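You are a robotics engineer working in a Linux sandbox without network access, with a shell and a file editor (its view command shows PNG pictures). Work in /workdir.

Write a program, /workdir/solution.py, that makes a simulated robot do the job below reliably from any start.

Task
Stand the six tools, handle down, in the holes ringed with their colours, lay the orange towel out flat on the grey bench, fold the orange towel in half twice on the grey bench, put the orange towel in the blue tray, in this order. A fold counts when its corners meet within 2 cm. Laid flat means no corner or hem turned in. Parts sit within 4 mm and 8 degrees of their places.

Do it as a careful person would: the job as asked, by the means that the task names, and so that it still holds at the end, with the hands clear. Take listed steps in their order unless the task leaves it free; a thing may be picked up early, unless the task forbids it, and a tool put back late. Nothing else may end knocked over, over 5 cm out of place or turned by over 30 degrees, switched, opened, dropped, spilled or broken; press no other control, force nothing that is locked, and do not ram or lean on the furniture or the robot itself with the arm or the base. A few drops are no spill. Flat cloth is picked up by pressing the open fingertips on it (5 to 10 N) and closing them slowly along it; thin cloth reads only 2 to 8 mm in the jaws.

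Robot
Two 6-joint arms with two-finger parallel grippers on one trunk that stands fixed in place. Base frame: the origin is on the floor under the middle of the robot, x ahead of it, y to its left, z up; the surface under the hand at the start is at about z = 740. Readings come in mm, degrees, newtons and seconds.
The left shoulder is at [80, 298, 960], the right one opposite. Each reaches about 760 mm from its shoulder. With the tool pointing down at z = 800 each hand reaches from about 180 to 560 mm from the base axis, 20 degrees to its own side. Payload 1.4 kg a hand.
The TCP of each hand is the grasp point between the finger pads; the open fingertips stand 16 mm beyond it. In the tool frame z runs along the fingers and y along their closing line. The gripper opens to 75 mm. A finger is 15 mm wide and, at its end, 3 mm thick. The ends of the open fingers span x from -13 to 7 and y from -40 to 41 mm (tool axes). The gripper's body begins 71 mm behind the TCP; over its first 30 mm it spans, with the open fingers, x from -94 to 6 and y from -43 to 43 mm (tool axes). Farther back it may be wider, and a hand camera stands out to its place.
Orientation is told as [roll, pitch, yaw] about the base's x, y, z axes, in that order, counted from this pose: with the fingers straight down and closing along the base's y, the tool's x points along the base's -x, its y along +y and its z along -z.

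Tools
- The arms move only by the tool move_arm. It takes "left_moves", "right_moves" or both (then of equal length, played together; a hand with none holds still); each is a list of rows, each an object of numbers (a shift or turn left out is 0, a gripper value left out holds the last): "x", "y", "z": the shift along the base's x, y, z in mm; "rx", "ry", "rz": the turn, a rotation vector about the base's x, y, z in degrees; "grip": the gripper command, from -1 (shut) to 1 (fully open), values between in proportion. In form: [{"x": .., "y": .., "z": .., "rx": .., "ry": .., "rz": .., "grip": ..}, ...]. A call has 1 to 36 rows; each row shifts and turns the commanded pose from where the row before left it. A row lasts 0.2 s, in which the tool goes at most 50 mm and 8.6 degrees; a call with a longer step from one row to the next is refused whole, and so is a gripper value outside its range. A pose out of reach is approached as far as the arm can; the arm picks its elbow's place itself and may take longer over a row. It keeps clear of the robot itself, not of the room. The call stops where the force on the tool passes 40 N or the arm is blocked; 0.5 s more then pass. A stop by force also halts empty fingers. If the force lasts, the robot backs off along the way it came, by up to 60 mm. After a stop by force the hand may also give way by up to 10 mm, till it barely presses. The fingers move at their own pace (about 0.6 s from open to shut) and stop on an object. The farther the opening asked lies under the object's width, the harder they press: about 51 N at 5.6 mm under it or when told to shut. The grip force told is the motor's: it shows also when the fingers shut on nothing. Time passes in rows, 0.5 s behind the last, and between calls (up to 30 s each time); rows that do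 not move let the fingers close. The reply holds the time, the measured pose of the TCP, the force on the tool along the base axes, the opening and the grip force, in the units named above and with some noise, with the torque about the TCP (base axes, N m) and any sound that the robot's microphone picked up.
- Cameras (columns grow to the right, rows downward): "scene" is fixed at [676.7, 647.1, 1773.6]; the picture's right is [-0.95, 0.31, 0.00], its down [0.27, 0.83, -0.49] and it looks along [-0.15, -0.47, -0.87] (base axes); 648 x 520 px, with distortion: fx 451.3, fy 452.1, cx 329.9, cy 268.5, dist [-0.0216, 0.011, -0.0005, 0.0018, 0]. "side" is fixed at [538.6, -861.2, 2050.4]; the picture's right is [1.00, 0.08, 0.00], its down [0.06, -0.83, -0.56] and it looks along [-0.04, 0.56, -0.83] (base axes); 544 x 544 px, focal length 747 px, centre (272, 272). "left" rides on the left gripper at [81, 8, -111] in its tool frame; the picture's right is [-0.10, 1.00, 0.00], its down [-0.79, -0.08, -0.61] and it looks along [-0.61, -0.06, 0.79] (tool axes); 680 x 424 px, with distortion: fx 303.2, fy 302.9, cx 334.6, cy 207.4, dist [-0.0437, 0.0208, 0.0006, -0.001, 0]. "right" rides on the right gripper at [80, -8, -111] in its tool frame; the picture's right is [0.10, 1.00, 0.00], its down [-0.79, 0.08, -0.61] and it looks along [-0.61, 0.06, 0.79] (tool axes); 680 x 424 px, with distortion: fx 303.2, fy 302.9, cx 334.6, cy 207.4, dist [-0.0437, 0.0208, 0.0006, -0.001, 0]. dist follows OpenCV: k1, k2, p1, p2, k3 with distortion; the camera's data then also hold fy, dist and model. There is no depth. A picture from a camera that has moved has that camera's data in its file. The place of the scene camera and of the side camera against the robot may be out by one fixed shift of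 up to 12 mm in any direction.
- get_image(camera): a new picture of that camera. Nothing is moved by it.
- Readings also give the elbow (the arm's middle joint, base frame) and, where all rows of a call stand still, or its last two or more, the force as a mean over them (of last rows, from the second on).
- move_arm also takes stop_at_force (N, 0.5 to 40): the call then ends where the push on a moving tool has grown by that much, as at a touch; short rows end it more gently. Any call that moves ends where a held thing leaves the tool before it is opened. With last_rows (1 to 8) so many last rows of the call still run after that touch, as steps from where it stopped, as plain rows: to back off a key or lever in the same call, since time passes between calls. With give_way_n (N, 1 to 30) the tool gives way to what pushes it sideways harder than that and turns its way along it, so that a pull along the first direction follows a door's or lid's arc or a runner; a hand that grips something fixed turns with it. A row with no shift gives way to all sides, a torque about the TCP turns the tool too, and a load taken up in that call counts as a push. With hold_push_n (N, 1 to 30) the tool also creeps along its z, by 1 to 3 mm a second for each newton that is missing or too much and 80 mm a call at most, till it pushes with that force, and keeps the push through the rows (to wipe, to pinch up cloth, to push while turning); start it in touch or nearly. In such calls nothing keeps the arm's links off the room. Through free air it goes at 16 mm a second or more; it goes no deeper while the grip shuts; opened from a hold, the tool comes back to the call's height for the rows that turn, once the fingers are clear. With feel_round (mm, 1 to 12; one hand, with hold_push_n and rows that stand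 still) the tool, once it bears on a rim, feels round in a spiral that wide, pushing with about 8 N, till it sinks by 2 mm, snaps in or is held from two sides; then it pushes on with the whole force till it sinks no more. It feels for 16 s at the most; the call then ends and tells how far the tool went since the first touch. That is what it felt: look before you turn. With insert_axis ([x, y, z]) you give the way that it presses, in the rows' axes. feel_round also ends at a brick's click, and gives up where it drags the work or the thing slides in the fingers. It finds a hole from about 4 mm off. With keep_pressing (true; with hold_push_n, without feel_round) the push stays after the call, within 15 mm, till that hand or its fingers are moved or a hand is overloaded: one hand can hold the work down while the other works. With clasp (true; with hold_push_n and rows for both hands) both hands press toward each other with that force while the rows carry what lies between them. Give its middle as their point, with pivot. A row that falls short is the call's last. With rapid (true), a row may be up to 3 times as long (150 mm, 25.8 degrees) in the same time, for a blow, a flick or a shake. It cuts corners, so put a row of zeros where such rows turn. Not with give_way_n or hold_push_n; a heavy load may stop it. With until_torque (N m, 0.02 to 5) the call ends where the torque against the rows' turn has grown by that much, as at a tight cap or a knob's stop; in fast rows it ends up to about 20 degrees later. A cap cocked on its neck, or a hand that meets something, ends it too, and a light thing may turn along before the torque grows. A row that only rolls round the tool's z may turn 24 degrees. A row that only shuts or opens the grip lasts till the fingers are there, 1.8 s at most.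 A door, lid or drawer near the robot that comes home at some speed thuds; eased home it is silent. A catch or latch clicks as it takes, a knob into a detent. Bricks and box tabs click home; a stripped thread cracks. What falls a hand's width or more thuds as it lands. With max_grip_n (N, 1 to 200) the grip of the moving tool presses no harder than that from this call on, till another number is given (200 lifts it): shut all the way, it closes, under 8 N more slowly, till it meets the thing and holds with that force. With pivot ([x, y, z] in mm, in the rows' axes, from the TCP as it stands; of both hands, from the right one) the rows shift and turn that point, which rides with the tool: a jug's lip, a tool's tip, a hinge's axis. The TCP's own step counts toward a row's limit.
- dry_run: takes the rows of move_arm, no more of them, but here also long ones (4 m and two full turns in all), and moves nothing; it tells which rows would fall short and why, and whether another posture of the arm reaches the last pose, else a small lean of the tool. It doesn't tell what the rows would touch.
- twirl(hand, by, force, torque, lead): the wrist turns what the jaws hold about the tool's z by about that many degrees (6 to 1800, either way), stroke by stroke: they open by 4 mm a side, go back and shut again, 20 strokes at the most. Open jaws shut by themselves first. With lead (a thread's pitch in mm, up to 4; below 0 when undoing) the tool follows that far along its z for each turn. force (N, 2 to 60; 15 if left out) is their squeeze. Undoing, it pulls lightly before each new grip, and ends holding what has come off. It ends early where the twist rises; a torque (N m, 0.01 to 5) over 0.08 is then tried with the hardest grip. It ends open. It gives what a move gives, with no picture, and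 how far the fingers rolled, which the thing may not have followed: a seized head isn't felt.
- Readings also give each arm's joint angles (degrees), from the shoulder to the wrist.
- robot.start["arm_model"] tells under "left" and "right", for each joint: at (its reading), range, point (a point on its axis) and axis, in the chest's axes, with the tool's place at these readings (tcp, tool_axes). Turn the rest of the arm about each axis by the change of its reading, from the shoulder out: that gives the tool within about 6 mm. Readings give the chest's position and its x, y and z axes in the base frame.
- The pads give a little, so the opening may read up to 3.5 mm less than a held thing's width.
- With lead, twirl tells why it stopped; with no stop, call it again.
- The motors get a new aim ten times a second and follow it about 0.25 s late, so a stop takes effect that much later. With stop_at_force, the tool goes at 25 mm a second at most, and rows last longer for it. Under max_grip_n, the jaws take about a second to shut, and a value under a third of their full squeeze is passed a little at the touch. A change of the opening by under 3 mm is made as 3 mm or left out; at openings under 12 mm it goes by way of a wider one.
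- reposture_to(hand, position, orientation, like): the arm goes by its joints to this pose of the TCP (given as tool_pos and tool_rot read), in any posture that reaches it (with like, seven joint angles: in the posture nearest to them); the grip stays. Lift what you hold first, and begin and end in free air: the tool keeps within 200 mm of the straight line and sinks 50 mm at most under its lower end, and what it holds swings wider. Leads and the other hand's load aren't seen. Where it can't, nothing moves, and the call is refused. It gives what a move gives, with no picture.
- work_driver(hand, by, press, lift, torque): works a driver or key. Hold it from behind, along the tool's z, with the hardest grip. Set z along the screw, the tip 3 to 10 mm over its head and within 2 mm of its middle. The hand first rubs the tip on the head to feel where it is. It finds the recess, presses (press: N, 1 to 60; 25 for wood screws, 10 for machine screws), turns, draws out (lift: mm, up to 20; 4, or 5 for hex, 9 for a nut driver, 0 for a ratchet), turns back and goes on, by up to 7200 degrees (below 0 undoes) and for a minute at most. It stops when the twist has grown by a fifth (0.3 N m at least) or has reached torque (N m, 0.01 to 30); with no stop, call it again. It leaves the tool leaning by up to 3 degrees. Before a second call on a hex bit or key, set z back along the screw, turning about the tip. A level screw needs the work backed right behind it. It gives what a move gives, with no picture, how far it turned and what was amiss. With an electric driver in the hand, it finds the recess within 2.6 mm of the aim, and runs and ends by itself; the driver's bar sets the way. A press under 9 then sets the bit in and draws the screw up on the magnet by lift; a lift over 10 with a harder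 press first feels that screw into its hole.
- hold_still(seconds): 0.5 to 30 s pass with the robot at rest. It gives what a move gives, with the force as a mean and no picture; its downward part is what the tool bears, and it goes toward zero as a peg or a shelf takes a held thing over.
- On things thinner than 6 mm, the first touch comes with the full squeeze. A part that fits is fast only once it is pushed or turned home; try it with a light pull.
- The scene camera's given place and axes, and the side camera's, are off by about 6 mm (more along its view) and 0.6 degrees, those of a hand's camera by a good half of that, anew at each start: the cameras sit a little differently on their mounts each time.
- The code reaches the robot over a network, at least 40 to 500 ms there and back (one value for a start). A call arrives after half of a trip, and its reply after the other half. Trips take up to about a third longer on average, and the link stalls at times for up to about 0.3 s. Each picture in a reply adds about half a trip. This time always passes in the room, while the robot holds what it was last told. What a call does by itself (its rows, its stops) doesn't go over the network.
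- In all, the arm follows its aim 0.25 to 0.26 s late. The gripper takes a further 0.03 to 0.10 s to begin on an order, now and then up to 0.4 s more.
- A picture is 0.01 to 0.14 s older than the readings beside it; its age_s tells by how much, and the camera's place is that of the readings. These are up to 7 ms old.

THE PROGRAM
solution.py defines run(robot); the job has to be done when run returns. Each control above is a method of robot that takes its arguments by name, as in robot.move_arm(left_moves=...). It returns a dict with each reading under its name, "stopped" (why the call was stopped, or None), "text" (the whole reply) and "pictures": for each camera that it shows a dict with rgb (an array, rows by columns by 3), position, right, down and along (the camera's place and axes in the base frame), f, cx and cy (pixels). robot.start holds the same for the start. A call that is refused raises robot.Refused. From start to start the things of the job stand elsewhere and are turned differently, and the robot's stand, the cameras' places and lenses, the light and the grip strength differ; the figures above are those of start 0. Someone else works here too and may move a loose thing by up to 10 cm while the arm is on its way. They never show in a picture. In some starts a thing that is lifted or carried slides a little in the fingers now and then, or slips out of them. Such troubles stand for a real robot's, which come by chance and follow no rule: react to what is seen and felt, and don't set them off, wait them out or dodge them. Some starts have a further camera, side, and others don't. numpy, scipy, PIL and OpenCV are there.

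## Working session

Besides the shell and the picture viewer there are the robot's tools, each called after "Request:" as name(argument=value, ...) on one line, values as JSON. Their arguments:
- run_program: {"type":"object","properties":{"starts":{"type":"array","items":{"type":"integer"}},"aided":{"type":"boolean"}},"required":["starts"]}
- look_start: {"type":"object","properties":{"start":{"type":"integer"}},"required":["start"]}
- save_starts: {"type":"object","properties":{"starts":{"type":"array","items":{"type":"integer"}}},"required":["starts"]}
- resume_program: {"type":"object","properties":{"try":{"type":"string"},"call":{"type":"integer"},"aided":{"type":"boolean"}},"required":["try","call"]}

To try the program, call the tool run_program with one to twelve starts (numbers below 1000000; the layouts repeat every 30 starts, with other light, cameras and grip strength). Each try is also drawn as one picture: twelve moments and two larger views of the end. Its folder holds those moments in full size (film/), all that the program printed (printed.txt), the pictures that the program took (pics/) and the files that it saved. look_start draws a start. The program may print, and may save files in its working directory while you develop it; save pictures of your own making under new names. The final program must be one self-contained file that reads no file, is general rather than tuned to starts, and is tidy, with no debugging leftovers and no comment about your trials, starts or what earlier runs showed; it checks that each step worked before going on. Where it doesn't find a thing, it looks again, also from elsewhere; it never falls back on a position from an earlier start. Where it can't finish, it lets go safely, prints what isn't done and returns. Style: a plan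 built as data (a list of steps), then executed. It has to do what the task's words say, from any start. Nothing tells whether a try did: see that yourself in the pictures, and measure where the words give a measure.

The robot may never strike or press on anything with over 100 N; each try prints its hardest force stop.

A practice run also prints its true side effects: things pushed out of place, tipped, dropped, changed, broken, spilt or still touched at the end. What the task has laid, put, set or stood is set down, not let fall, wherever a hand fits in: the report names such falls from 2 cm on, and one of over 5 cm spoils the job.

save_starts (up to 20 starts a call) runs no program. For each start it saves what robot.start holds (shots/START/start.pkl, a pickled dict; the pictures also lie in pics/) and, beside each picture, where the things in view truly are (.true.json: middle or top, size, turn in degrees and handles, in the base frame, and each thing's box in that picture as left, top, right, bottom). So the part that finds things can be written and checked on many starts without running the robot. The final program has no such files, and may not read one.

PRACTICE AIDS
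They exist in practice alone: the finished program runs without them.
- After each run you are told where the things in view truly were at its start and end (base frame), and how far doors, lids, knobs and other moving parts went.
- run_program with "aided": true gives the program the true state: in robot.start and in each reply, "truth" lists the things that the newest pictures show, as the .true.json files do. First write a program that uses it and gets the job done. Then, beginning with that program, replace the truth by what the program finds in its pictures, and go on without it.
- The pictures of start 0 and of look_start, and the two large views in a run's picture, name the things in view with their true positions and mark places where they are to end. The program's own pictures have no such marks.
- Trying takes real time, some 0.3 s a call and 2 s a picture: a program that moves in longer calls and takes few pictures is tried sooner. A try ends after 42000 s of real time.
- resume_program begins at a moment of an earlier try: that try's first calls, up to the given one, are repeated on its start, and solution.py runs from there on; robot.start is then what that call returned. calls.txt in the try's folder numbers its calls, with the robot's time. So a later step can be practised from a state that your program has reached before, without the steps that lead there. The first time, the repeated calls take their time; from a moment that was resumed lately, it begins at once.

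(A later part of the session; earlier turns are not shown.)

```bash
cd /workdir/dev; cat src/40_arms* src/65_reach*
```

```text
# ---------------------------------------------------------------- arms

FULL_OPENING = 75.0
FINGERTIPS = np.array([[5.8, -39.0, 13.5], [5.8, 39.0, 13.5]])
# How far the command must lead each joint before it moves, upward and downward in angle.
FRICTION = np.array([[0.3, 1.5, 0.85, 1.3, 1.1, 0.85], [-0.3, -1.45, -1.35, -1.3, -1.1, -0.85]])
GEAR_PLAY = np.array([0.25, 0.0, 0.0, 0.0, 0.1, 0.1])
STIFFNESS = np.array([80.0, 80.0, 80.0, 10.0, 10.0, 10.0])  # N m for one radian
WRIST_LEAD = np.array([0.0, 0.0, 0.0, 0.6, 0.6, 0.6])  # rows by which the slow wrist is led
# Spread of an arm's errors: six joint offsets, the camera's shift and turn, the wrist's sag.
ARM_ERROR_SPREAD = np.array([1.0, 1.0, 1.2, 2.0, 2.0, 2.0, 3.5, 3.5, 3.5, 0.35, 0.35, 0.35, 0.4])

# Cuts through a finger: tool z, the x of its slanting edge, its thickness.
FINGER_CUTS = ((16, -7, 3), (-10, -29, 9), (-32, -49, 15), (-42, -65, 19), (-55, -95, 24), (-70, -97, 27))


def box_corners(low, high):
    return np.array([[x, y, z] for x in (low[0], high[0]) for y in (low[1], high[1]) for z in (low[2], high[2])], float)


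def gripper_parts(opening):
    """Convex parts of the hand, each by its corners in the tool's frame."""
    parts = [box_corners((-94, -43, -101), (6, 43, -71)), box_corners((-80, -35, -200), (-8, 35, -101)), box_corners((72, -20, -134), (96, 20, -109))]
    for side in (-1, 1):
        cuts = [[(x, side * (opening / 2 + y), z) for x in (7, edge) for y in (0, thickness)] for z, edge, thickness in FINGER_CUTS]
        parts += [np.array(a + b, float) for a, b in zip(cuts, cuts[1:])]
    return parts


@lru_cache(maxsize=None)
def gripper_points(opening, count=5):
    """Points all over the hand, in the tool's frame."""
    pairs = [(a, b) for part in gripper_parts(opening) for k, a in enumerate(part) for b in part[k + 1:]]
    return np.unique(np.round([a + s * (b - a) for a, b in pairs for s in np.linspace(0, 1, count)]), axis=0)


def body_of(side, pose, opening):
    """Centres and radii of balls that cover the hand and its arm."""
    q = inverse(side, *pose)
    (shoulder, elbow, pitch, wrist), _ = arm_chain(side, q)
    crook = elbow + rz(q[0]) @ ry(q[1] + q[2]) @ [-60, 0, 0]
    motor = wrist + rz(q[0]) @ ry(q[1:4].sum()) @ [-66, 0, 0]
    links = [(shoulder + elbow) / 2, elbow, *np.linspace(crook, pitch, 5), wrist, motor]
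    hand = pose[0] + gripper_points(5 * round(opening / 5), 3) @ pose[1].T
    return np.vstack([links, hand]), np.append([35, 45, 40, 36, 36, 38, 50, 42, 46], np.zeros(len(hand)))


class Arm:
    """One arm: what it reads, what it was told, and its calibration."""

    def __init__(self, name, start):
        self.name, self.side = name, SIDES[name]
        self.errors = np.zeros(len(ARM_ERROR_SPREAD))
        self.q, self.way = None, np.zeros(6)
        self.read(start)
        self.aim = self.q.copy()
        p, R = forward(self.side, self.q)
        C, axes = camera_pose(start['pictures'][name])
        self.given_mount = R.T @ (C - p), R.T @ axes

    def read(self, reply):
        R = Rotation.from_euler('xyz', reply[self.name + '_tool_rot'], degrees=True).as_matrix() @ hand_axes(0)
        self.note(inverse(self.side, np.array(reply[self.name + '_tool_pos']), R))
        self.width, self.posture = reply[self.name + '_gripper_width'], list(reply[self.name + '_joint angles'])
        self.force = np.array(reply.get(self.name + '_mean force', reply[self.name + '_ft_force']))

    def read_picture(self, picture):
        C, axes = camera_pose(picture)
        R = axes @ self.given_mount[1].T
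        self.note(inverse(self.side, C - R @ self.given_mount[0], R))

    def note(self, q):
        if self.q is not None:
            self.way = np.clip(self.way + (q - self.q) / np.maximum(GEAR_PLAY, 0.2), -1, 1)
        self.q = q

    def true_joints(self, q, way=0.0, errors=None):
        errors = self.errors if errors is None else errors
        reach = UPPER_ARM * np.sin(np.radians(q[1])) + FOREARM * np.sin(np.radians(q[1] + q[2] - ELBOW_BEND))
        sag = np.array([0, 0.0013 * (reach - 300), 0, (0.9 + errors[12]) * np.sin(np.radians(q[1:4].sum())), 0, 0])
        return q + errors[:6] + sag - GEAR_PLAY * way

    def joints_for(self, pose):
        q = inverse(self.side, *pose)
        return 2 * q - self.true_joints(q)

    def slack(self, pose):
        q = self.joints_for(pose)
        return slack(q) if q[2] > ELBOW_BEND + 3 else q[2] - 24 - length(forward(self.side, self.true_joints(q))[0] - pose[0]) / 3

    @property
    def pose(self):
        return forward(self.side, self.true_joints(self.q, self.way))

    def mount(self, errors=None):
        return nudged(self.given_mount, (self.errors if errors is None else errors)[6:12])

    def camera(self, pose=None, errors=None):
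        (p, R), (C, axes) = pose or self.pose, self.mount(errors)
        return p + R @ C, R @ axes

    def tool_for(self, camera):
        C, axes = self.mount()
        R = camera[1] @ axes.T
        return camera[0] - R @ C, R

    def hide_gripper(self, view):
        """Marks the fingers and the gripper's body as not to be read in this hand's picture."""
        half = self.width / 2
        parts = [[(x, y, z) for x, z in ((9, -69), (-90, -69), (9, -90)) for y in (-60, 60)]]
        for s in (-1, 1):
            parts.append([(x, s * (half + y), z) for x, z, thick in ((8, 17, 4), (-5, 17, 4), (8, -8, 7), (-22, -8, 7)) for y in (-0.5, thick)])
            parts.append([(x, s * (half + y), z) for x, z, thick in ((8, -8, 7), (-22, -8, 7), (9, -50, 19), (9, -70, 21), (-72, -70, 21))
                          for y in (-0.5, thick)])
        for part in parts:
            hull = cv2.convexHull(np.round(view.project(part, self.mount())).astype(np.int32))
            cv2.fillConvexPoly(view.free, hull, 0)
        view.free = cv2.erode(view.free, np.ones((3, 3)))

    def lean_for(self, q, force):
        """How far the command must lie beyond the joints for the tool to push with this force."""
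        return np.degrees(np.degrees(jacobian(self.side, q)[:3].T @ force / 1000) / STIFFNESS)

    def aims(self, track):
        """Commands, one for each row, that take the joints along a track in spite of their friction."""
        where, lead, out = self.q.copy(), np.clip(self.aim - self.q, FRICTION[1], FRICTION[0]), []
        for k, q in enumerate(track):
            step = q - where
            moves = abs(step) > 0.12
            lead = np.where(moves, np.where(step > 0, FRICTION[0], FRICTION[1]), lead)
            where = np.where(moves, q, where)
            out.append(where + lead + WRIST_LEAD * (track[min(k + 1, len(track) - 1)] - q))
        return out


def pose_between(a, b, share):
    return a[0] + share * (b[0] - a[0]), turn(share * turn_of(b[1] @ a[1].T)) @ a[1]


class Rig:
    """Both arms and all cameras."""

    def __init__(self, robot):
        self.robot = robot
        self.arms = {name: Arm(name, robot.start) for name in SIDES}
        self.left, self.right = self.arms['left'], self.arms['right']
        self.fixed = {name: camera_pose(p) for name, p in robot.start['pictures'].items() if name not in SIDES}
        self.stopped = None

    def other(self, arm):
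        return self.right if arm is self.left else self.left

    def look(self, name):
        picture = self.robot.get_image(camera=name)['pictures'][name]
        if name in self.fixed:
            return View(name, picture, self.fixed[name])
        arm = self.arms[name]
        arm.read_picture(picture)
        view = View(name, picture, arm.camera())
        view.joints = arm.q, arm.way
        arm.hide_gripper(view)
        return view

    def play(self, aims, grips=None, rest=0, **options):
        """Sends joint commands, a list for each arm, as rows; grips lists an opening (mm) or None for each of them.

        Commands that the robot finds out of reach are left out."""
        grips, count = grips or {}, len(next(iter(aims.values())))
        rows, owners = {arm: [] for arm in aims}, []
        last = {arm: forward(arm.side, arm.aim) for arm in aims}
        for k in range(count):
            poses = {arm: forward(arm.side, aims[arm][k]) for arm in aims}
            steps = {arm: np.append(poses[arm][0] - last[arm][0], turn_of(poses[arm][1] @ last[arm][1].T)) for arm in aims}
            parts = 1 + int(max(max(length(s[:3]) / 49, length(s[3:]) / 8.5) for s in steps.values()) / (3 if options.get('rapid') else 1))
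            for arm in aims:
                row = dict(zip(('x', 'y', 'z', 'rx', 'ry', 'rz'), (steps[arm] / parts).tolist()))
                if arm in grips and grips[arm][k] is not None:
                    row['grip'] = float(np.clip(2 * grips[arm][k] / FULL_OPENING - 1, -1, 1))
                rows[arm] += [row] * parts
            last, owners = poses, owners + [k] * parts
        for first in range(0, len(owners) + rest, 36):
            try:
                reply = self.robot.move_arm(**{arm.name + '_moves': (rows[arm] + [{}] * rest)[first:first + 36] for arm in aims}, **options)
            except self.robot.Refused as refusal:
                raise Failure('a move was refused: %s' % refusal)
            self.take(reply)
            short = [int(number) for key in reply if 'out of reach' in key for number in re.findall(r'\d+', str(reply[key]))[:1]]
            if self.stopped or short:
                break
        for arm in aims:
            arm.aim = arm.q.copy() if self.stopped or short else aims[arm][-1]
        if short and not self.stopped:
            for arm in aims:
                self.restate(arm)
            k = owners[min(first + min(short), len(owners)) - 1] + 2
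            if k < count:
                return self.play({arm: aims[arm][k:] for arm in aims}, {arm: grips[arm][k:] for arm in grips}, rest, **options)
        return not self.stopped

    def take(self, reply):
        self.stopped = reply['stopped']
        for arm in self.arms.values():
            arm.read(reply)

    def restate(self, arm):
        """Rows only tell changes; this gives an arm's command anew as a whole."""
        p, R = forward(arm.side, arm.aim)
        angles = Rotation.from_matrix(R @ hand_axes(0).T).as_euler('xyz', degrees=True)
        try:
            self.take(self.robot.reposture_to(hand=arm.name, position=p.tolist(), orientation=angles.tolist(), like=arm.posture))
        except self.robot.Refused as refusal:
            print('The %s arm keeps its command: %s' % (arm.name, refusal))
            LOG('TROUBLE refused', refusal)

    def tracks(self, paths, speed, straight=True):
        """Joint tracks, row by row, through the waypoints of each arm; all arms pass their waypoints together, with no speed given one in each row."""
        poses = {arm: [arm.pose, *path] for arm, path in paths.items()}
        joints = {arm: np.array([arm.joints_for(pose) for pose in poses[arm]]) for arm in paths}
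        rows = np.max([[1 + int(max(length(b[0] - a[0]) / (0.2 * speed), length(turn_of(b[1] @ a[1].T)) / 6.5, abs(step).max() / 7)) if speed else 1
                        for a, b, step in zip(poses[arm], poses[arm][1:], np.diff(joints[arm], axis=0))] for arm in paths], axis=0)
        legs = [(k, (row + 1) / count) for k, count in enumerate(rows) for row in range(count)]
        return {arm: [arm.joints_for(pose_between(poses[arm][k], poses[arm][k + 1], s)) if straight else q[k] + s * (q[k + 1] - q[k]) for k, s in legs]
                for arm, q in joints.items()}

    def move(self, paths, speed=160.0, straight=True, openings=None, rest=1, push=None):
        """Moves the arms through their waypoints, setting the openings at the outset and pushing as told all along."""
        aims, options = {}, {} if speed else {'rapid': True}
        for arm, track in self.tracks(paths, speed, straight).items():
            track = [np.clip(q, [-170, -80, 20, -86, -86, -116], [170, 115, 172, 86, 86, 116]) for q in track]
            aims[arm] = [a + (0 if push is None else arm.lean_for(q, push)) for a, q in zip(arm.aims(track), track)]
        grips = {arm: [opening] * len(aims[arm]) for arm, opening in (openings or {}).items()}
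        return self.play(aims, grips, rest, **options)

    def grip(self, arms, openings, rest=0, **options):
        """Takes the fingers through a list of openings, one for each row, with the arms at rest."""
        return self.play({arm: [arm.aim] * len(openings) for arm in arms}, {arm: openings for arm in arms}, rest, **options)

    def settle(self, goals, tolerance=1.5, point=np.zeros(3), weights=(1, 1, 1), tries=5, swing=True):
        """Works the joints free of their friction until a point of each tool is at its goal; tells the largest miss."""
        for attempt in range(tries + 1):
            aims, worst = {}, 0.0
            for arm, goal in goals.items():
                p, R = arm.pose
                miss = np.append((goal[0] + goal[1] @ point - p - R @ point) * weights, turn_of(goal[1] @ R.T))
                worst = max(worst, length(miss[:3]))
                if length(miss[:3]) < tolerance and length(miss[3:]) < 1.5 + tolerance / 2:
                    continue
                J = jacobian(arm.side, arm.q)
                J[:3] = (J[:3] + np.radians(np.cross(J[3:].T, R @ point)).T) * np.array(weights)[:, None]
                free, scale = np.array([swing] + [True] * 5), np.array([1, 1, 1, 0.6, 0.6, 0.6])
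                for _ in range(2):
                    A = J * scale[:, None] * free
                    step = np.linalg.solve(A.T @ A + np.diag([0.6, 0.6, 0.6, 0.05, 0.05, 0.02]), A.T @ (miss * scale))
                    free = abs(step) > [0.12, 0.15, 0.15, 0.05, 0.05, 0.3]
                lead = arm.aim - arm.q
                needed = np.where(step > 0, FRICTION[0], FRICTION[1]) * 0.9
                needed = np.where(lead / needed > 0.75, lead, needed)
                aims[arm] = [arm.q + np.where(free, step + needed, 0.6 * lead)]
            if not aims or attempt == tries:
                break
            self.play(aims, rest=2)
        return worst


# ---------------------------------------------------------------- choosing poses and ways that are clear

ROOM_WANTED, SLACK_WANTED = 9.0, 7.0


def tips_at(point, R):
    """The pose in which the ends of the fingers are at this point, with their lowest corner at its height."""
    return point - 16 * R[:, 2] + 7 * abs(R[2, 0]) * UP, R


def tips_of(pose):
    return pose[0] - tips_at(np.zeros(3), pose[1])[0]


def yaw_of(R):
    """The heading that the hand has once it is set upright."""
    return wrap(heading((swing_onto(R[:, 2], -UP) @ R)[:, 1]) - 90)


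def cheapest(scene, arm, options, opening, other, lifts=(0,), but=None):
    """The cost and pose of the best of the options (cost, pose); want of reach or room, at each of the lifts, adds to the cost."""
    best = (np.inf, None)
    for cost, pose in sorted(options, key=lambda option: option[0]):
        if cost >= best[0]:
            break
        cost += 10 * max(SLACK_WANTED - min(arm.slack(raised(pose, lift)) for lift in lifts), 0) ** 1.5 + 6 * max(abs(arm.joints_for(pose)[4]) - 55, 0)
        if cost < best[0]:
            cost += 6 * max(ROOM_WANTED - min(scene.room(arm, raised(pose, lift), opening, other, but) for lift in lifts), 0) ** 1.5
            best = min(best, (cost, pose), key=lambda b: b[0])
    return best


def nearest_pose(scene, arm, point, R, opening, other=None, last=None):
    """The cost and pose with the fingertips at the point that is turned least from R, and from the last one, yet in reach and clear."""
    out, options = heading(point - arm_base(arm.side)), []
    for lean in range(-16, 90, 8):
        for roll in (0, -15, 15, -30, 30):
            tilt = turn(roll * along(out)) @ turn(-lean * along(out + 90))
            for swerve in range(-90, 91, 15):
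                axes = tilt @ rz(swerve) @ R
                change = 0 if last is None else np.degrees(np.arccos(np.clip((np.trace(axes @ last.T) - 1) / 2, -1, 1)))
                options.append((abs(swerve) + 0.5 * abs(lean) + 0.8 * abs(roll) + 0.3 * change, tips_at(point, axes)))
    return cheapest(scene, arm, options, opening, other)


def free_pose(scene, arm, *wish):
    cost, pose = nearest_pose(scene, arm, *wish)
    if cost > 400:
        raise Failure('the %s hand has no room or reach there' % arm.name)
    return pose


def holds_cloth(arm):
    return 1.0 < arm.width < 22


def find_way(scene, goals, openings):
    """The room to spare and the waypoints of a way that is high and wide enough to be clear."""
    rig = scene.rig
    widths = {arm: max(arm.width, openings.get(arm, 0)) for arm in goals}
    best = (-np.inf, None)
    for height, apart in ((70, 0), (70, 50), (130, 0), (130, 60), (200, 0), (200, 100), (270, 0), (270, 140)):
        paths = {arm: [] for arm in goals}
        for arm, goal in goals.items():
            other = rig.other(arm)
            for pose, beside in ((arm.pose, other.pose), (goal, goals.get(other, other.pose))):
                tips = tips_of(pose)
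                away = apart * along(heading(tips - tips_of(beside))) * (length(tips - tips_of(beside)) < 350)
                paths[arm].append(nearest_pose(scene, arm, at_height(tips + away, max(tips[2], BENCH + height)), pose[1], widths[arm])[1])
            paths[arm].append(goal)
        poses = {arm: [forward(arm.side, arm.true_joints(q)) for q in track] for arm, track in rig.tracks(paths, 160, straight=False).items()}
        rooms = [min(scene.room(arm, poses[arm][k], widths[arm], poses[rig.other(arm)][k] if len(goals) > 1 else rig.other(arm).pose) for arm in goals)
                 for k in range(len(next(iter(poses.values()))))]
        best = max(best, (min(rooms) - min(rooms[0], rooms[-1], 2 * ROOM_WANTED), paths), key=lambda b: b[0])
        if best[0] > -3:
            break
    LOG('   travel', height, apart, best[0], min(rooms))
    return best


def travel(scene, goals, openings=None, rest=3):
    """Takes hands to their goals; if there is no clear way, empty hands first go to their rest, one after the other."""
    rig, openings = scene.rig, openings or {}
    spare, paths = find_way(scene, goals, openings)
    idle = [arm for arm in rig.arms.values() if not holds_cloth(arm)]
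    while spare < -12 and idle:
        ways = {arm: find_way(scene, {arm: rest_pose(arm)}, {}) for arm in idle}
        arm = max(idle, key=lambda arm: ways[arm][0])
        idle.remove(arm)
        rig.move(ways[arm][1], straight=False, rest=2)
        spare, paths = find_way(scene, goals, openings)
    if spare < -25:
        raise Failure('there is no clear way for the arms')
    arrived = rig.move(paths, straight=False, openings=openings, rest=rest)
    if not arrived and 'held thing left' in rig.stopped:
        arrived = rig.move(find_way(scene, goals, openings)[1], straight=False, openings=openings, rest=rest)
    if not arrived or rest and any(length(arm.pose[0] - goal[0]) > 70 for arm, goal in goals.items()):
        raise Failure('an arm does not get through')


def free_poses(scene, places, last):
    """Free poses for hands that are to be at their places at the same time; last gives both hands' poses before."""
    poses = dict(last)
    for checked in (False, True) if len(places) > 1 else (True,):
        for arm, place in places.items():
            poses[arm] = free_pose(scene, arm, *place, arm.width, poses[scene.rig.other(arm)] if checked else None, last[arm][1])
    return poses


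def carry(scene, ways, speed=130.0, rest=1):
    """Takes the fingertips straight through points, each with the axes that the hand should have there."""
    rig = scene.rig
    last = {arm: arm.pose for arm in rig.arms.values()}
    ways = {arm: [(tips_of(arm.pose), arm.pose[1])] + way for arm, way in ways.items()}
    paths = {arm: [] for arm in ways}
    for k in range(1, len(next(iter(ways.values())))):
        steps = 1 + bool(speed) * int(max(max(length(way[k][0] - way[k - 1][0]) / 110, length(turn_of(way[k][1] @ way[k - 1][1].T)) / 40) for way in ways.values()))
        for share in np.arange(1, steps + 1) / steps:
            last = free_poses(scene, {arm: pose_between(way[k - 1], way[k], share) for arm, way in ways.items()}, last)
            for arm in ways:
                paths[arm].append(last[arm])
    LOG('   carry', {arm.name[0]: ' '.join('%d/%d/%d/%d' % (yaw_of(p[1]), np.degrees(np.arccos(np.clip(-p[1][2, 2], -1, 1))), arm.slack(p), scene.room(arm, p, arm.width, paths[rig.other(arm)][k] if len(paths) > 1 else None)) for k, p in enumerate(path)) for arm, path in paths.items()})
    return rig.move(paths, speed, rest=rest)
```

```bash
cd /workdir/dev; cat src/68_finding* src/70_cloth*
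```

```text
# ---------------------------------------------------------------- finding the towel and the tray

TOWEL_LENGTH, TOWEL_WIDTH, LAYER = 408.0, 298.0, 6.0
WHOLE_BENCH = (130, -640), (900, 480)
Tip = namedtuple('Tip', 'point inward flaw')
ROUNDED, SHAPELESS = 0.8, 1.0  # the flaws of a mere end of the outline, and of a place within it
BALL = np.vstack([box_corners(-np.ones(3), np.ones(3)) * 0.66, 1.15 * np.eye(3), -1.15 * np.eye(3)])


def disc(radius):
    return cv2.getStructuringElement(cv2.MORPH_ELLIPSE, (2 * int(radius) + 1,) * 2)


def grown(mask, radius):
    return cv2.dilate(mask.astype(np.uint8), disc(radius)) > 0


def largest_patch(mask):
    count, labels, stats, _ = cv2.connectedComponentsWithStats(mask.astype(np.uint8))
    return labels == 1 + stats[1:, cv2.CC_STAT_AREA].argmax() if count > 1 else mask


def over_area(view, low, high):
    """The pixels whose rays come down on this part of the bench."""
    height, width = view.free.shape
    ground = view.on_level(4.0 * np.stack(np.meshgrid(np.arange(width // 4), np.arange(height // 4)), -1) + 2, BENCH)[..., :2]
    inside = ((ground > low) & (ground < high)).all(-1)
    return (cv2.resize(inside.astype(np.uint8), (width, height), interpolation=cv2.INTER_NEAREST) > 0) & (view.free > 0)


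def patches_like(core, amount, least, floor, alike, area):
    """The patches that reach into the area and have the least share of the core's amount of colour, against what lies around the core."""
    if core.sum() < 120:
        return np.zeros_like(core)
    full, around = np.median(amount[core]), max(np.percentile(amount[grown(core, 20) & ~grown(core, 4)], 35), floor)
    mask = (amount > around + least * (full - around)) & alike
    mask = cv2.morphologyEx(cv2.morphologyEx(mask.astype(np.uint8), cv2.MORPH_OPEN, disc(1)), cv2.MORPH_CLOSE, disc(2))
    count, labels = cv2.connectedComponents(mask)
    strong = np.bincount(labels[area & (amount > 0.7 * full)], minlength=count)
    return (strong[labels] > 25 + 0.03 * np.bincount(labels.ravel())[labels]) & (mask > 0)


def mark_things(view):
    """Notes in the view which pixels show the towel and which the tray."""
    red, green, blue = cv2.GaussianBlur(view.rgb.astype(np.float32), (0, 0), 0.7).transpose(2, 0, 1)
    warmth, redness = (red - blue) / (red + green + blue + 15), (red - green) / (red - blue + 1e-3)
    area = over_area(view, (190, -420), (820, 330))
    core = largest_patch(~grown(~(area & (warmth > 0.27) & (red > 45) & (abs(redness - 0.66) < 0.13)), 2))
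    shade = np.median(redness[core]) if core.any() else 0
    view.towel = patches_like(core, warmth, 0.36, -0.03, (redness > shade - 0.11) & (redness < shade + 0.32), area)
    area = over_area(view, WHOLE_BENCH[0], (900, 100))
    view.tray = patches_like(largest_patch(area & (warmth < -0.13) & (abs(redness - 0.45) < 0.25)), -warmth, 0.28, -0.08, abs(redness - 0.45) < 0.5, area)


def look(scene, name):
    """A view with the towel and the tray marked in it, and all but the tray that may stand before them hidden."""
    view = scene.rig.look(name)
    beside_fingers = view.free > 0
    middle, half = np.array(PLATFORM)
    parts = [box_corners((-60, y, 793), (middle[0] + half[0] + 6, y + 110, 868)) for y in range(-440, 440, 110)]
    for arm in scene.rig.arms.values():
        centres, radii = body_of(arm.side, arm.pose, arm.width)
        balls = [centre + (radius + 8) * BALL for centre, radius in zip([arm_base(arm.side), *centres[:9]], [50, *radii[:9]])]
        parts += [np.vstack(pair) for pair in zip(balls, balls[1:])]
        if arm.name != name:
            hand = gripper_parts(arm.width) + [box_corners((-30, -10, -190), (90, 10, -125))]
            parts += [(arm.pose[0] + part[:, None] @ arm.pose[1].T + 7 * BALL).reshape(-1, 3) for part in hand]
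    view.hide(parts)
    mark_things(view)
    view.hide([scene.stand.to_base(box_corners((STAND_X - 15, -100, 0), (STAND_X + 15, 100, STAND_TOP + TOOL_LENGTH - HOLE_DEPTH + 5)))])
    board = view.covered_by([scene.board.to_base(box_corners((-175, -115, 0), (175, 115, BOARD_TOP + 2))),
                             scene.board.to_base(box_corners((-174, -85, 0), (100, 85, 42))),
                             scene.stand.to_base(box_corners((STAND_X - 32, -109, 0), (STAND_X + 32, 109, STAND_TOP + 3)))])
    view.free[board & ~view.covered_by([scene.board.to_base(board_outline(5))])] = 0
    # the fingers and the board shine orange beside the towel, so only a wide patch on the board counts
    wide = cv2.morphologyEx(view.towel.astype(np.uint8), cv2.MORPH_OPEN, disc(min(22 * view.focal[0] / length(view.pose[0] - scene.board.pose[0]), 30)))
    view.towel &= beside_fingers & (~board | (wide > 0))
    return view


def overview(scene, arms):
    """Views from the fixed cameras, and from these hands raised at their own sides."""
    middle = at_height(scene.workplace + [190, 0], BENCH)
    goals = {}
    for arm in arms:
        R = hand_axes(-62 * arm.side, 3)
        goals[arm] = middle - 500 * R @ unit([-0.54, 0, 0.84]) - R @ arm.mount()[0], R
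    travel(scene, goals, dict.fromkeys(arms, FULL_OPENING), rest=4)
    return [look(scene, name) for name in [arm.name for arm in arms] + list(scene.rig.fixed)]


def rim_of(view, mask, other):
    """Pixel places on the mask's outline where nothing else stands before it."""
    contours = cv2.findContours(mask.astype(np.uint8), cv2.RETR_EXTERNAL, cv2.CHAIN_APPROX_NONE)[0]
    uv = np.vstack([np.zeros((0, 2), int)] + [contour[::2, 0] for contour in contours])
    clear = cv2.erode(((view.free > 0) & ~other).astype(np.uint8), disc(3), borderValue=0)
    return uv[clear[uv[:, 1], uv[:, 0]] > 0] + 0.5


def rectangle(middle, yaw, half):
    """Corners, counter-clockwise from the one that is near and left at yaw 0."""
    return middle[:2] + np.array([[-1, 1], [-1, -1], [1, -1], [1, 1]]) * half @ rz(yaw)[:2, :2].T


def frame_yaw(corners):
    """The heading of a rectangle's sides, within a quarter turn of the base's x."""
    return wrap(heading(corners[2] + corners[3] - corners[0] - corners[1]), 180)


def sizes_of(corners):
    """The lengths of the near, right, far and left side."""
    return length(np.roll(corners, -1, 0) - corners)


def outside_sides(corners, points):
    """How far each point lies outside each side of a convex outline."""
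    sides = unit(np.roll(corners, -1, 0) - corners)
    normals = sides[:, ::-1] * [1, -1]
    return points[..., :2] @ normals.T - (corners * normals).sum(1)


def fit_slab(rims, corners, heights, firmness):
    """Fits the four corners of a slab that lies on the bench to its rims, given as pairs of a view and pixel places.

    heights gives its height at each side, and firmness how well it keeps its shape.
    Also tells what length of each side was seen, and how much of the rims near it agrees."""
    grounds = [np.vstack([view.on_level(uv, BENCH + z)[:, :2] for view, uv in rims if len(uv)] + [np.zeros((0, 2))]) for z in (1, 31)]
    first = corners - corners.mean(0)

    def misses(corners):
        low, high = (outside_sides(corners, ground) for ground in grounds)
        return np.minimum(low, low + (high - low) * (np.array(heights) - 1) / 30)

    def misfit(x, near, scale, guess):
        corners = x[3:].reshape(4, 2) + x[:2] + first @ rz(x[2])[:2, :2].T
        miss = misses(corners)[near].max(1) / scale
        return np.concatenate([np.sign(miss) * np.sqrt(np.log1p(miss ** 2)), (x[:3] - guess) / [25, 25, 8], x[3:] * firmness])

    x = np.concatenate([corners.mean(0), np.zeros(9)])
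    guess = x[:3].copy()
    for scale in (10, 4, 2):
        near = abs(misses(corners).max(1)) < 4 * scale
        x = least_squares(misfit, x, args=(near, scale, guess), max_nfev=20).x
        corners = x[3:].reshape(4, 2) + x[:2] + first @ rz(x[2])[:2, :2].T
    miss = misses(corners)
    agree = abs(miss.max(1)) < 6
    seen = [8.0 * len(np.unique(grounds[0][agree & (miss.argmax(1) == k)] @ unit(corners[(k + 1) % 4] - corners[k]) // 8)) for k in range(4)]
    return corners, np.array(seen), agree.sum() / max((abs(miss.max(1)) < 45).sum(), 1)


def creases_in(view):
    """The pixels of the towel at which its shading changes sharply: at ridges, and at hems that lie on it."""
    inner = cv2.erode((view.towel & (view.free > 0)).astype(np.uint8), disc(3), borderValue=0).astype(np.float32)
    level = np.log(view.rgb.astype(np.float32).sum(2) + 10)
    fine, coarse = (cv2.GaussianBlur(level * inner, (0, 0), s) / (cv2.GaussianBlur(inner, (0, 0), s) + 1e-6) for s in (1.5, 4.5))
    return abs(fine - coarse) * inner > 0.06


class Footprint:
    """Where on a level the views show a thing, and where they show that there is none of it.

    Unknown things may stand before the fixed cameras, so these count only where no hand sees the bench."""

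    def __init__(self, views, masks, z):
        self.plan = plan = Plan(*WHOLE_BENCH, 2.0)
        shown, self.bare, self.creased, settled = np.zeros((4, *plan.shape), bool)
        for view, mask in sorted(zip(views, masks), key=lambda pair: pair[0].name not in SIDES):
            here = plan.lay(view, mask.astype(np.float32), z) > 0.5
            clear = plan.lay(view, view.free * ~grown(view.towel & ~mask, 2), z) > 0.99
            shown |= here
            if view.name in SIDES:
                self.creased |= plan.lay(view, creases_in(view).astype(np.float32), z) > 0.5
                self.bare |= clear & ~here
                settled |= clear
            else:
                self.bare |= clear & ~here & ~settled
        covered = shown & ~self.bare
        self.covered = covered & largest_patch(grown(cv2.erode(covered.astype(np.uint8), disc(3)), 11))
        self.cells = plan.xy[self.covered]
        self.area = len(self.cells) * plan.cell ** 2

    def creased_within(self, corners, margin):
        """The creased area that lies more than the margin inside an outline."""
        return (outside_sides(corners, self.plan.xy[self.creased]).max(1) < -margin).sum() * self.plan.cell ** 2

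    def lack_at(self, corners):
        """How far each corner lies out on the bare bench."""
        return cdist(corners, self.plan.xy[~self.bare]).min(1)

    def end_toward(self, outward, near=None):
        """The middle of the outline's end in a heading, as a tip; near restricts it to the surroundings of a point."""
        cells = self.cells if near is None else self.cells[length(self.cells - near[:2]) < 130]
        if len(cells) < 100:
            raise Failure('the towel is not in view')
        out = cells @ along(outward)[:2]
        middle = cells[out > out.max() - 14].mean(0)
        point = cells[(length(cells - middle) - 0.9 * out).argmin()]
        return Tip(at_height(point, BENCH), heading(cells[length(cells - point) < 40].mean(0) - point), ROUNDED)

    def tip_near(self, point, within):
        return min((tip for tip in self.tips() if length(tip.point - point) < within), key=lambda tip: length(tip.point - point), default=None)

    def box(self):
        """The least rectangle about the thing, or None."""
        if len(self.cells) < 1000:
            return None
        middle, size, yaw = cv2.minAreaRect(self.cells.astype(np.float32))
        return rectangle(np.array(middle), wrap(yaw, 90), np.array(size if abs(wrap(yaw, 180)) < 45 else size[::-1]) / 2)

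    def is_packet(self):
        """Whether it is the towel, folded up."""
        box = self.box()
        return box is not None and 0.84 * sizes_of(box)[:2].prod() < self.area < 0.62 * TOWEL_LENGTH * TOWEL_WIDTH

    def tips(self):
        """The outline's tips, each as its place, the heading into the cloth, and how unlike a free square corner it is."""
        plan, rim = self.plan, self.covered & grown(self.bare, 1)
        filled = self.covered + 0.5 * (~self.covered & ~self.bare)
        near, far = (cv2.filter2D(filled, -1, disc(r / plan.cell) / disc(r / plan.cell).sum()) for r in (20, 46))
        share = np.where(rim, near + far, 9) / 2
        found = []
        while share.min() < 0.41 and len(found) < 8:
            cell = np.unravel_index(share.argmin(), share.shape)
            away = plan.xy - plan.xy[cell]
            distance = length(away)
            share[distance < 36] = 9
            tip = self.covered & (distance < 44)
            flaw = abs(near[cell] - 0.27) + abs(far[cell] - 0.26) + 0.4 * self.creased[tip].mean()
            if tip.sum() > 0.09 * (distance < 44).sum():
                found.append(Tip(at_height(plan.xy[cell], BENCH), heading(away[tip].mean(0)), flaw))
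        return found


def towel_footprint(views, z=BENCH + 4):
    return Footprint(views, [view.towel for view in views], z)


def fit_towel(views, corners, heights, firmness=0.1):
    return fit_slab([(view, rim_of(view, view.towel, view.tray)) for view in views if view.name in SIDES], corners, heights, firmness)


def fit_tray(scene, views):
    """Takes the tray's place from the views if they show it; tells whether they do."""
    rims = [(view, rim_of(view, view.tray, view.towel)) for view in views]
    guesses = [(scene.tray.pose[0], scene.tray.yaw)] if scene.tray else []
    box = Footprint(views, [view.tray for view in views], BENCH + TRAY_TOP / 2).box()
    if box is not None:
        guesses += [(box.mean(0), heading(box[3] - box[0]) + quarter) for quarter in (0, 90)]
    for middle, yaw in guesses:
        corners, seen, share = fit_slab(rims, rectangle(middle, yaw, TRAY_HALF), [TRAY_TOP] * 4, 0.6)
        LOG('   tray', ''.join(view.name[0] for view in views), corners.mean(0), heading(corners[3] - corners[0]), seen, share)
        if share > 0.65 and seen[::2].sum() > 70 and seen[1::2].sum() > 70:
            scene.tray = Tray(level_pose(corners.mean(0), frame_yaw(corners)))
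            return True
    return False


# ---------------------------------------------------------------- handling cloth

# A tip is pinched along its middle line, with the outer finger on the bench beside it.
TIP_OPENING, TIP_DEPTH = 60.0, 47.0
SLIDE_REACH = 612.0


def pinch(rig, grips, opening, force=4.0):
    """Presses the open fingertips on the cloth, closes them slowly along it, and tells whether they hold some.

    grips gives each arm's poses in touch with the bench, as it begins to close and as it ends."""
    poses = {arm: pose for arm, (pose, _) in grips.items()}
    rig.move({arm: [raised(pose, 24)] for arm, pose in poses.items()}, speed=110, openings=dict.fromkeys(grips, opening), rest=2)
    rig.settle({arm: raised(pose, 24) for arm, pose in poses.items()}, 1.6, 16 * UP, (1, 1, 0.3), tries=3)
    rig.move({arm: [raised(pose, 3)] for arm, pose in poses.items()}, speed=45, rest=1)
    LOG('  low', *[x for arm, pose in poses.items() for x in (tips_of(arm.pose) - tips_of(pose), arm.force)])
    for _ in range(3):
        widths = np.append(np.linspace(min(max(arm.width for arm in grips), opening), 13, 9), 0)
        aims = {}
        for arm, grip in grips.items():
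            track = [arm.joints_for(raised(pose_between(*grip, 1 - w / opening), 1)) for w in np.append(widths[0], widths)]
            aims[arm] = [a + arm.lean_for(q, -(force + 0.3 * (k % 2)) * UP) for k, (a, q) in enumerate(zip(arm.aims(track), track))]
        if rig.play(aims, dict.fromkeys(grips, [None, None, *widths[1:]]), rest=3):
            break
    LOG('  shut', *[x for arm, (_, pose) in grips.items() for x in (tips_of(arm.pose) - tips_of(pose), arm.force, arm.width)], CORNERS())
    return all(map(holds_cloth, grips))


def slide(scene, strokes, force=1.5):
    """Presses the shut fingertips lightly on the cloth and slides them; strokes lists each hand's points, with the axes that it should have there."""
    rig, stages = scene.rig, []
    poses = {arm: tips_at(*strokes[arm][0]) if arm in strokes else arm.pose for arm in rig.arms.values()}
    for places in zip(*strokes.values()):
        poses = free_poses(scene, dict(zip(strokes, places)), poses)
        stages.append({arm: poses[arm] for arm in strokes})
    LOG('   stages', {arm.name[0]: ' '.join('%d/%d/%d/%d' % (yaw_of(p[1]), np.degrees(np.arccos(np.clip(-p[1][2, 2], -1, 1))), arm.slack(p), scene.room(arm, p, 0, s.get(rig.other(arm)))) for s in stages for p in [s[arm]]) for arm in strokes})
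    first, last = stages[0], stages[-1]
    travel(scene, {arm: raised(pose, 32) for arm, pose in first.items()}, dict.fromkeys(first, 0), rest=2)
    rig.settle({arm: raised(pose, 24) for arm, pose in first.items()}, 3.0, 16 * UP, (1, 1, 0.3), tries=2)
    rig.move({arm: [raised(pose, -2)] for arm, pose in first.items()}, speed=45, rest=3, push=-force * UP)
    LOG('  pressed', force, *[x for arm, pose in first.items() for x in (arm.name[0], tips_of(arm.pose) - tips_of(pose), arm.force)], CORNERS())
    offsets = {arm: tips_of(arm.pose) - tips_of(pose) for arm, pose in first.items()}
    leads = dict.fromkeys(first, np.zeros(3))
    for stage in stages[1:] + [last] * 5:
        rig.move({arm: [(p + offsets[arm] + leads[arm], R)] for arm, (p, R) in stage.items()}, speed=45, rest=2, push=-force * UP)
        misses = {arm: at_height(tips_of(pose) + offsets[arm] - tips_of(arm.pose), 0) for arm, pose in stage.items()}
        LOG('  slid', *[x for arm in stage for x in (arm.name[0], 'miss', tips_of(stage[arm]) + offsets[arm] - tips_of(arm.pose), arm.force)], CORNERS())
        if stage is last:
            misses = {arm: miss for arm, miss in misses.items() if miss @ unit(strokes[arm][-1][0] - strokes[arm][-2][0]) > 3}
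        if not misses:
            break
        leads.update({arm: leads[arm] + miss * min(1.2 if stage is last else 0.7, 9 / length(miss)) for arm, miss in misses.items()})
    rig.move({arm: [raised(arm.pose, 45)] for arm in first}, speed=80, rest=0)


def check_holding(arms):
    for arm in arms:
        if not holds_cloth(arm):
            raise Failure('the towel is not in the %s hand' % arm.name)


def carry_cloth(scene, ways, speed=130.0, rest=1):
    done = carry(scene, ways, speed, rest)
    check_holding(ways)
    if not done:
        raise Failure('the arms were stopped: %s' % scene.rig.stopped)


def draw(scene, ways, speed=130.0, rest=1):
    """Takes held tips through points, each given against the workplace with the heading in which the cloth runs from the hand."""
    origin = at_height(scene.workplace, BENCH)
    carry_cloth(scene, {arm: [(origin + point, rz(inward) @ scene.holds[arm]) for point, inward in way] for arm, way in ways.items()}, speed, rest)


def let_go(scene, ways, opening):
    """Opens the hands while they take their first step, and moves them on; ways lists each hand's shifts from where it is."""
    rig = scene.rig
    poses = {arm: arm.pose for arm in ways}
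    rig.move({arm: [shifted(poses[arm], way[0])] for arm, way in ways.items()}, speed=60, openings=dict.fromkeys(ways, opening), rest=3)
    carry(scene, {arm: [(tips_of(poses[arm]) + shift, poses[arm][1]) for shift in way[1:]] for arm, way in ways.items()}, speed=90, rest=0)


def tip_pose(scene, arm, tip):
    """The cost and pose for pinching a tip, best with the hand's front toward its own side of the cloth."""
    point = tip.point + (TIP_DEPTH - TIP_OPENING / 2) * along(tip.inward) + floor_under(scene, tip.point) * UP
    options = [(abs(wrap(swerve, 180)) + 30 * (swerve > 90) + 0.4 * abs(lean), tips_at(point, hand_axes(tip.inward + 90 * arm.side + swerve, lean)))
               for swerve in (*range(-50, 51, 10), *range(130, 231, 10)) for lean in (0, 8, 16, 22, 28, 33, 38, 43, -8, -16)]
    return cheapest(scene, arm, options, TIP_OPENING, scene.rig.other(arm).pose, (0, 70))


def floor_under(scene, point):
    """The height above the bench of what lies under a point."""
    on_board = (abs(scene.board.to_local(point)[:2]) < BOARD_HALF).all()
    return BOARD_TOP if on_board else TRAY_FLOOR * (abs(scene.tray.to_local(point)[:2]) < TRAY_HALF).all()


def reach_tip(scene, arm, tip):
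    cost, pose = tip_pose(scene, arm, tip)
    if cost > 160:
        raise Failure('the %s hand cannot get at the towel' % arm.name)
    return pose


def sight_tip(scene, arm, tip):
    """Takes the open hand over a tip, and returns the tip as the hand sees it from there."""
    for _ in range(3):
        travel(scene, {arm: raised(reach_tip(scene, arm, tip), 70)}, {arm: TIP_OPENING}, rest=4)
        if tip.flaw == SHAPELESS:
            break
        view = look(scene, arm.name)
        DUMP('tip', [view])
        footprint, sought = towel_footprint([view]), tip
        tip = footprint.tip_near(sought.point, 35) or footprint.end_toward(sought.inward + 180, sought.point)
        LOG('  tip', arm.name, *sought, 'seen', *tip, CORNERS())
        if length(tip.point - sought.point) < 40:
            break
    return tip


def take_tip(scene, arm, tip):
    """Pinches a tip, harder if the first pinch misses, and lifts it a little; tells whether it was a clean corner."""
    for force in (2.5 if tip.flaw == SHAPELESS else 4.0, 8.0):
        tip = sight_tip(scene, arm, tip)
        pose = reach_tip(scene, arm, tip)
        if length(turn_of(pose[1] @ arm.pose[1].T)) > 25:
            travel(scene, {arm: raised(pose, 70)}, rest=0)
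        if pinch(scene.rig, {arm: (pose, shifted(pose, 8 * along(tip.inward)))}, TIP_OPENING, force):
            carry(scene, {arm: [(tips_of(pose) + 45 * UP + 20 * along(tip.inward), pose[1])]})
            if holds_cloth(arm):
                break
        LOG('TROUBLE missed', CORNERS())
    check_holding([arm])
    scene.holds[arm] = hand_axes(90 * arm.side + wrap(yaw_of(pose[1]) - tip.inward + 90, 180))
    return tip.flaw < 0.3 and arm.width < 5.6


def put_down(scene, arms):
    """Lets go of the cloth that these hands hold; if it is lifted, it is first lowered onto the free bench or, failing that, where it is."""
    rig, arms = scene.rig, [arm for arm in arms if holds_cloth(arm)]
    if not arms:
        return
    both = all(map(holds_cloth, rig.arms.values()))
    ways = {}
    for arm in arms:
        tips = tips_of(arm.pose)
        place = at_height(scene.workplace + [np.clip(tips[0] - scene.workplace[0], 40 if both else 150, 260), 135 * arm.side * both], BENCH + 30)
        ways[arm] = [(at_height(place, max(tips[2], BENCH + 90)), arm.pose[1]), (place, hand_axes(yaw_of(arm.pose[1])))]
    try:
        if max(tips_of(arm.pose)[2] for arm in arms) > BENCH + 35:
            if not both:
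                travel(scene, {rig.other(arms[0]): rest_pose(rig.other(arms[0]))}, rest=0)
            carry(scene, ways, speed=110)
        let_go(scene, dict.fromkeys(arms, [8 * UP, 110 * UP]), 45)
    except Failure as failure:
        LOG('TROUBLE put down', failure)
        drops = {arm: next((drop for drop in range(5, 500, 5) if scene.room(arm, raised(arm.pose, -drop), 45) < 20), 5) - 5 for arm in arms}
        rig.move({arm: [raised(arm.pose, -drop)] for arm, drop in drops.items()}, speed=80)
        rig.grip(arms, [45] * 3)
```

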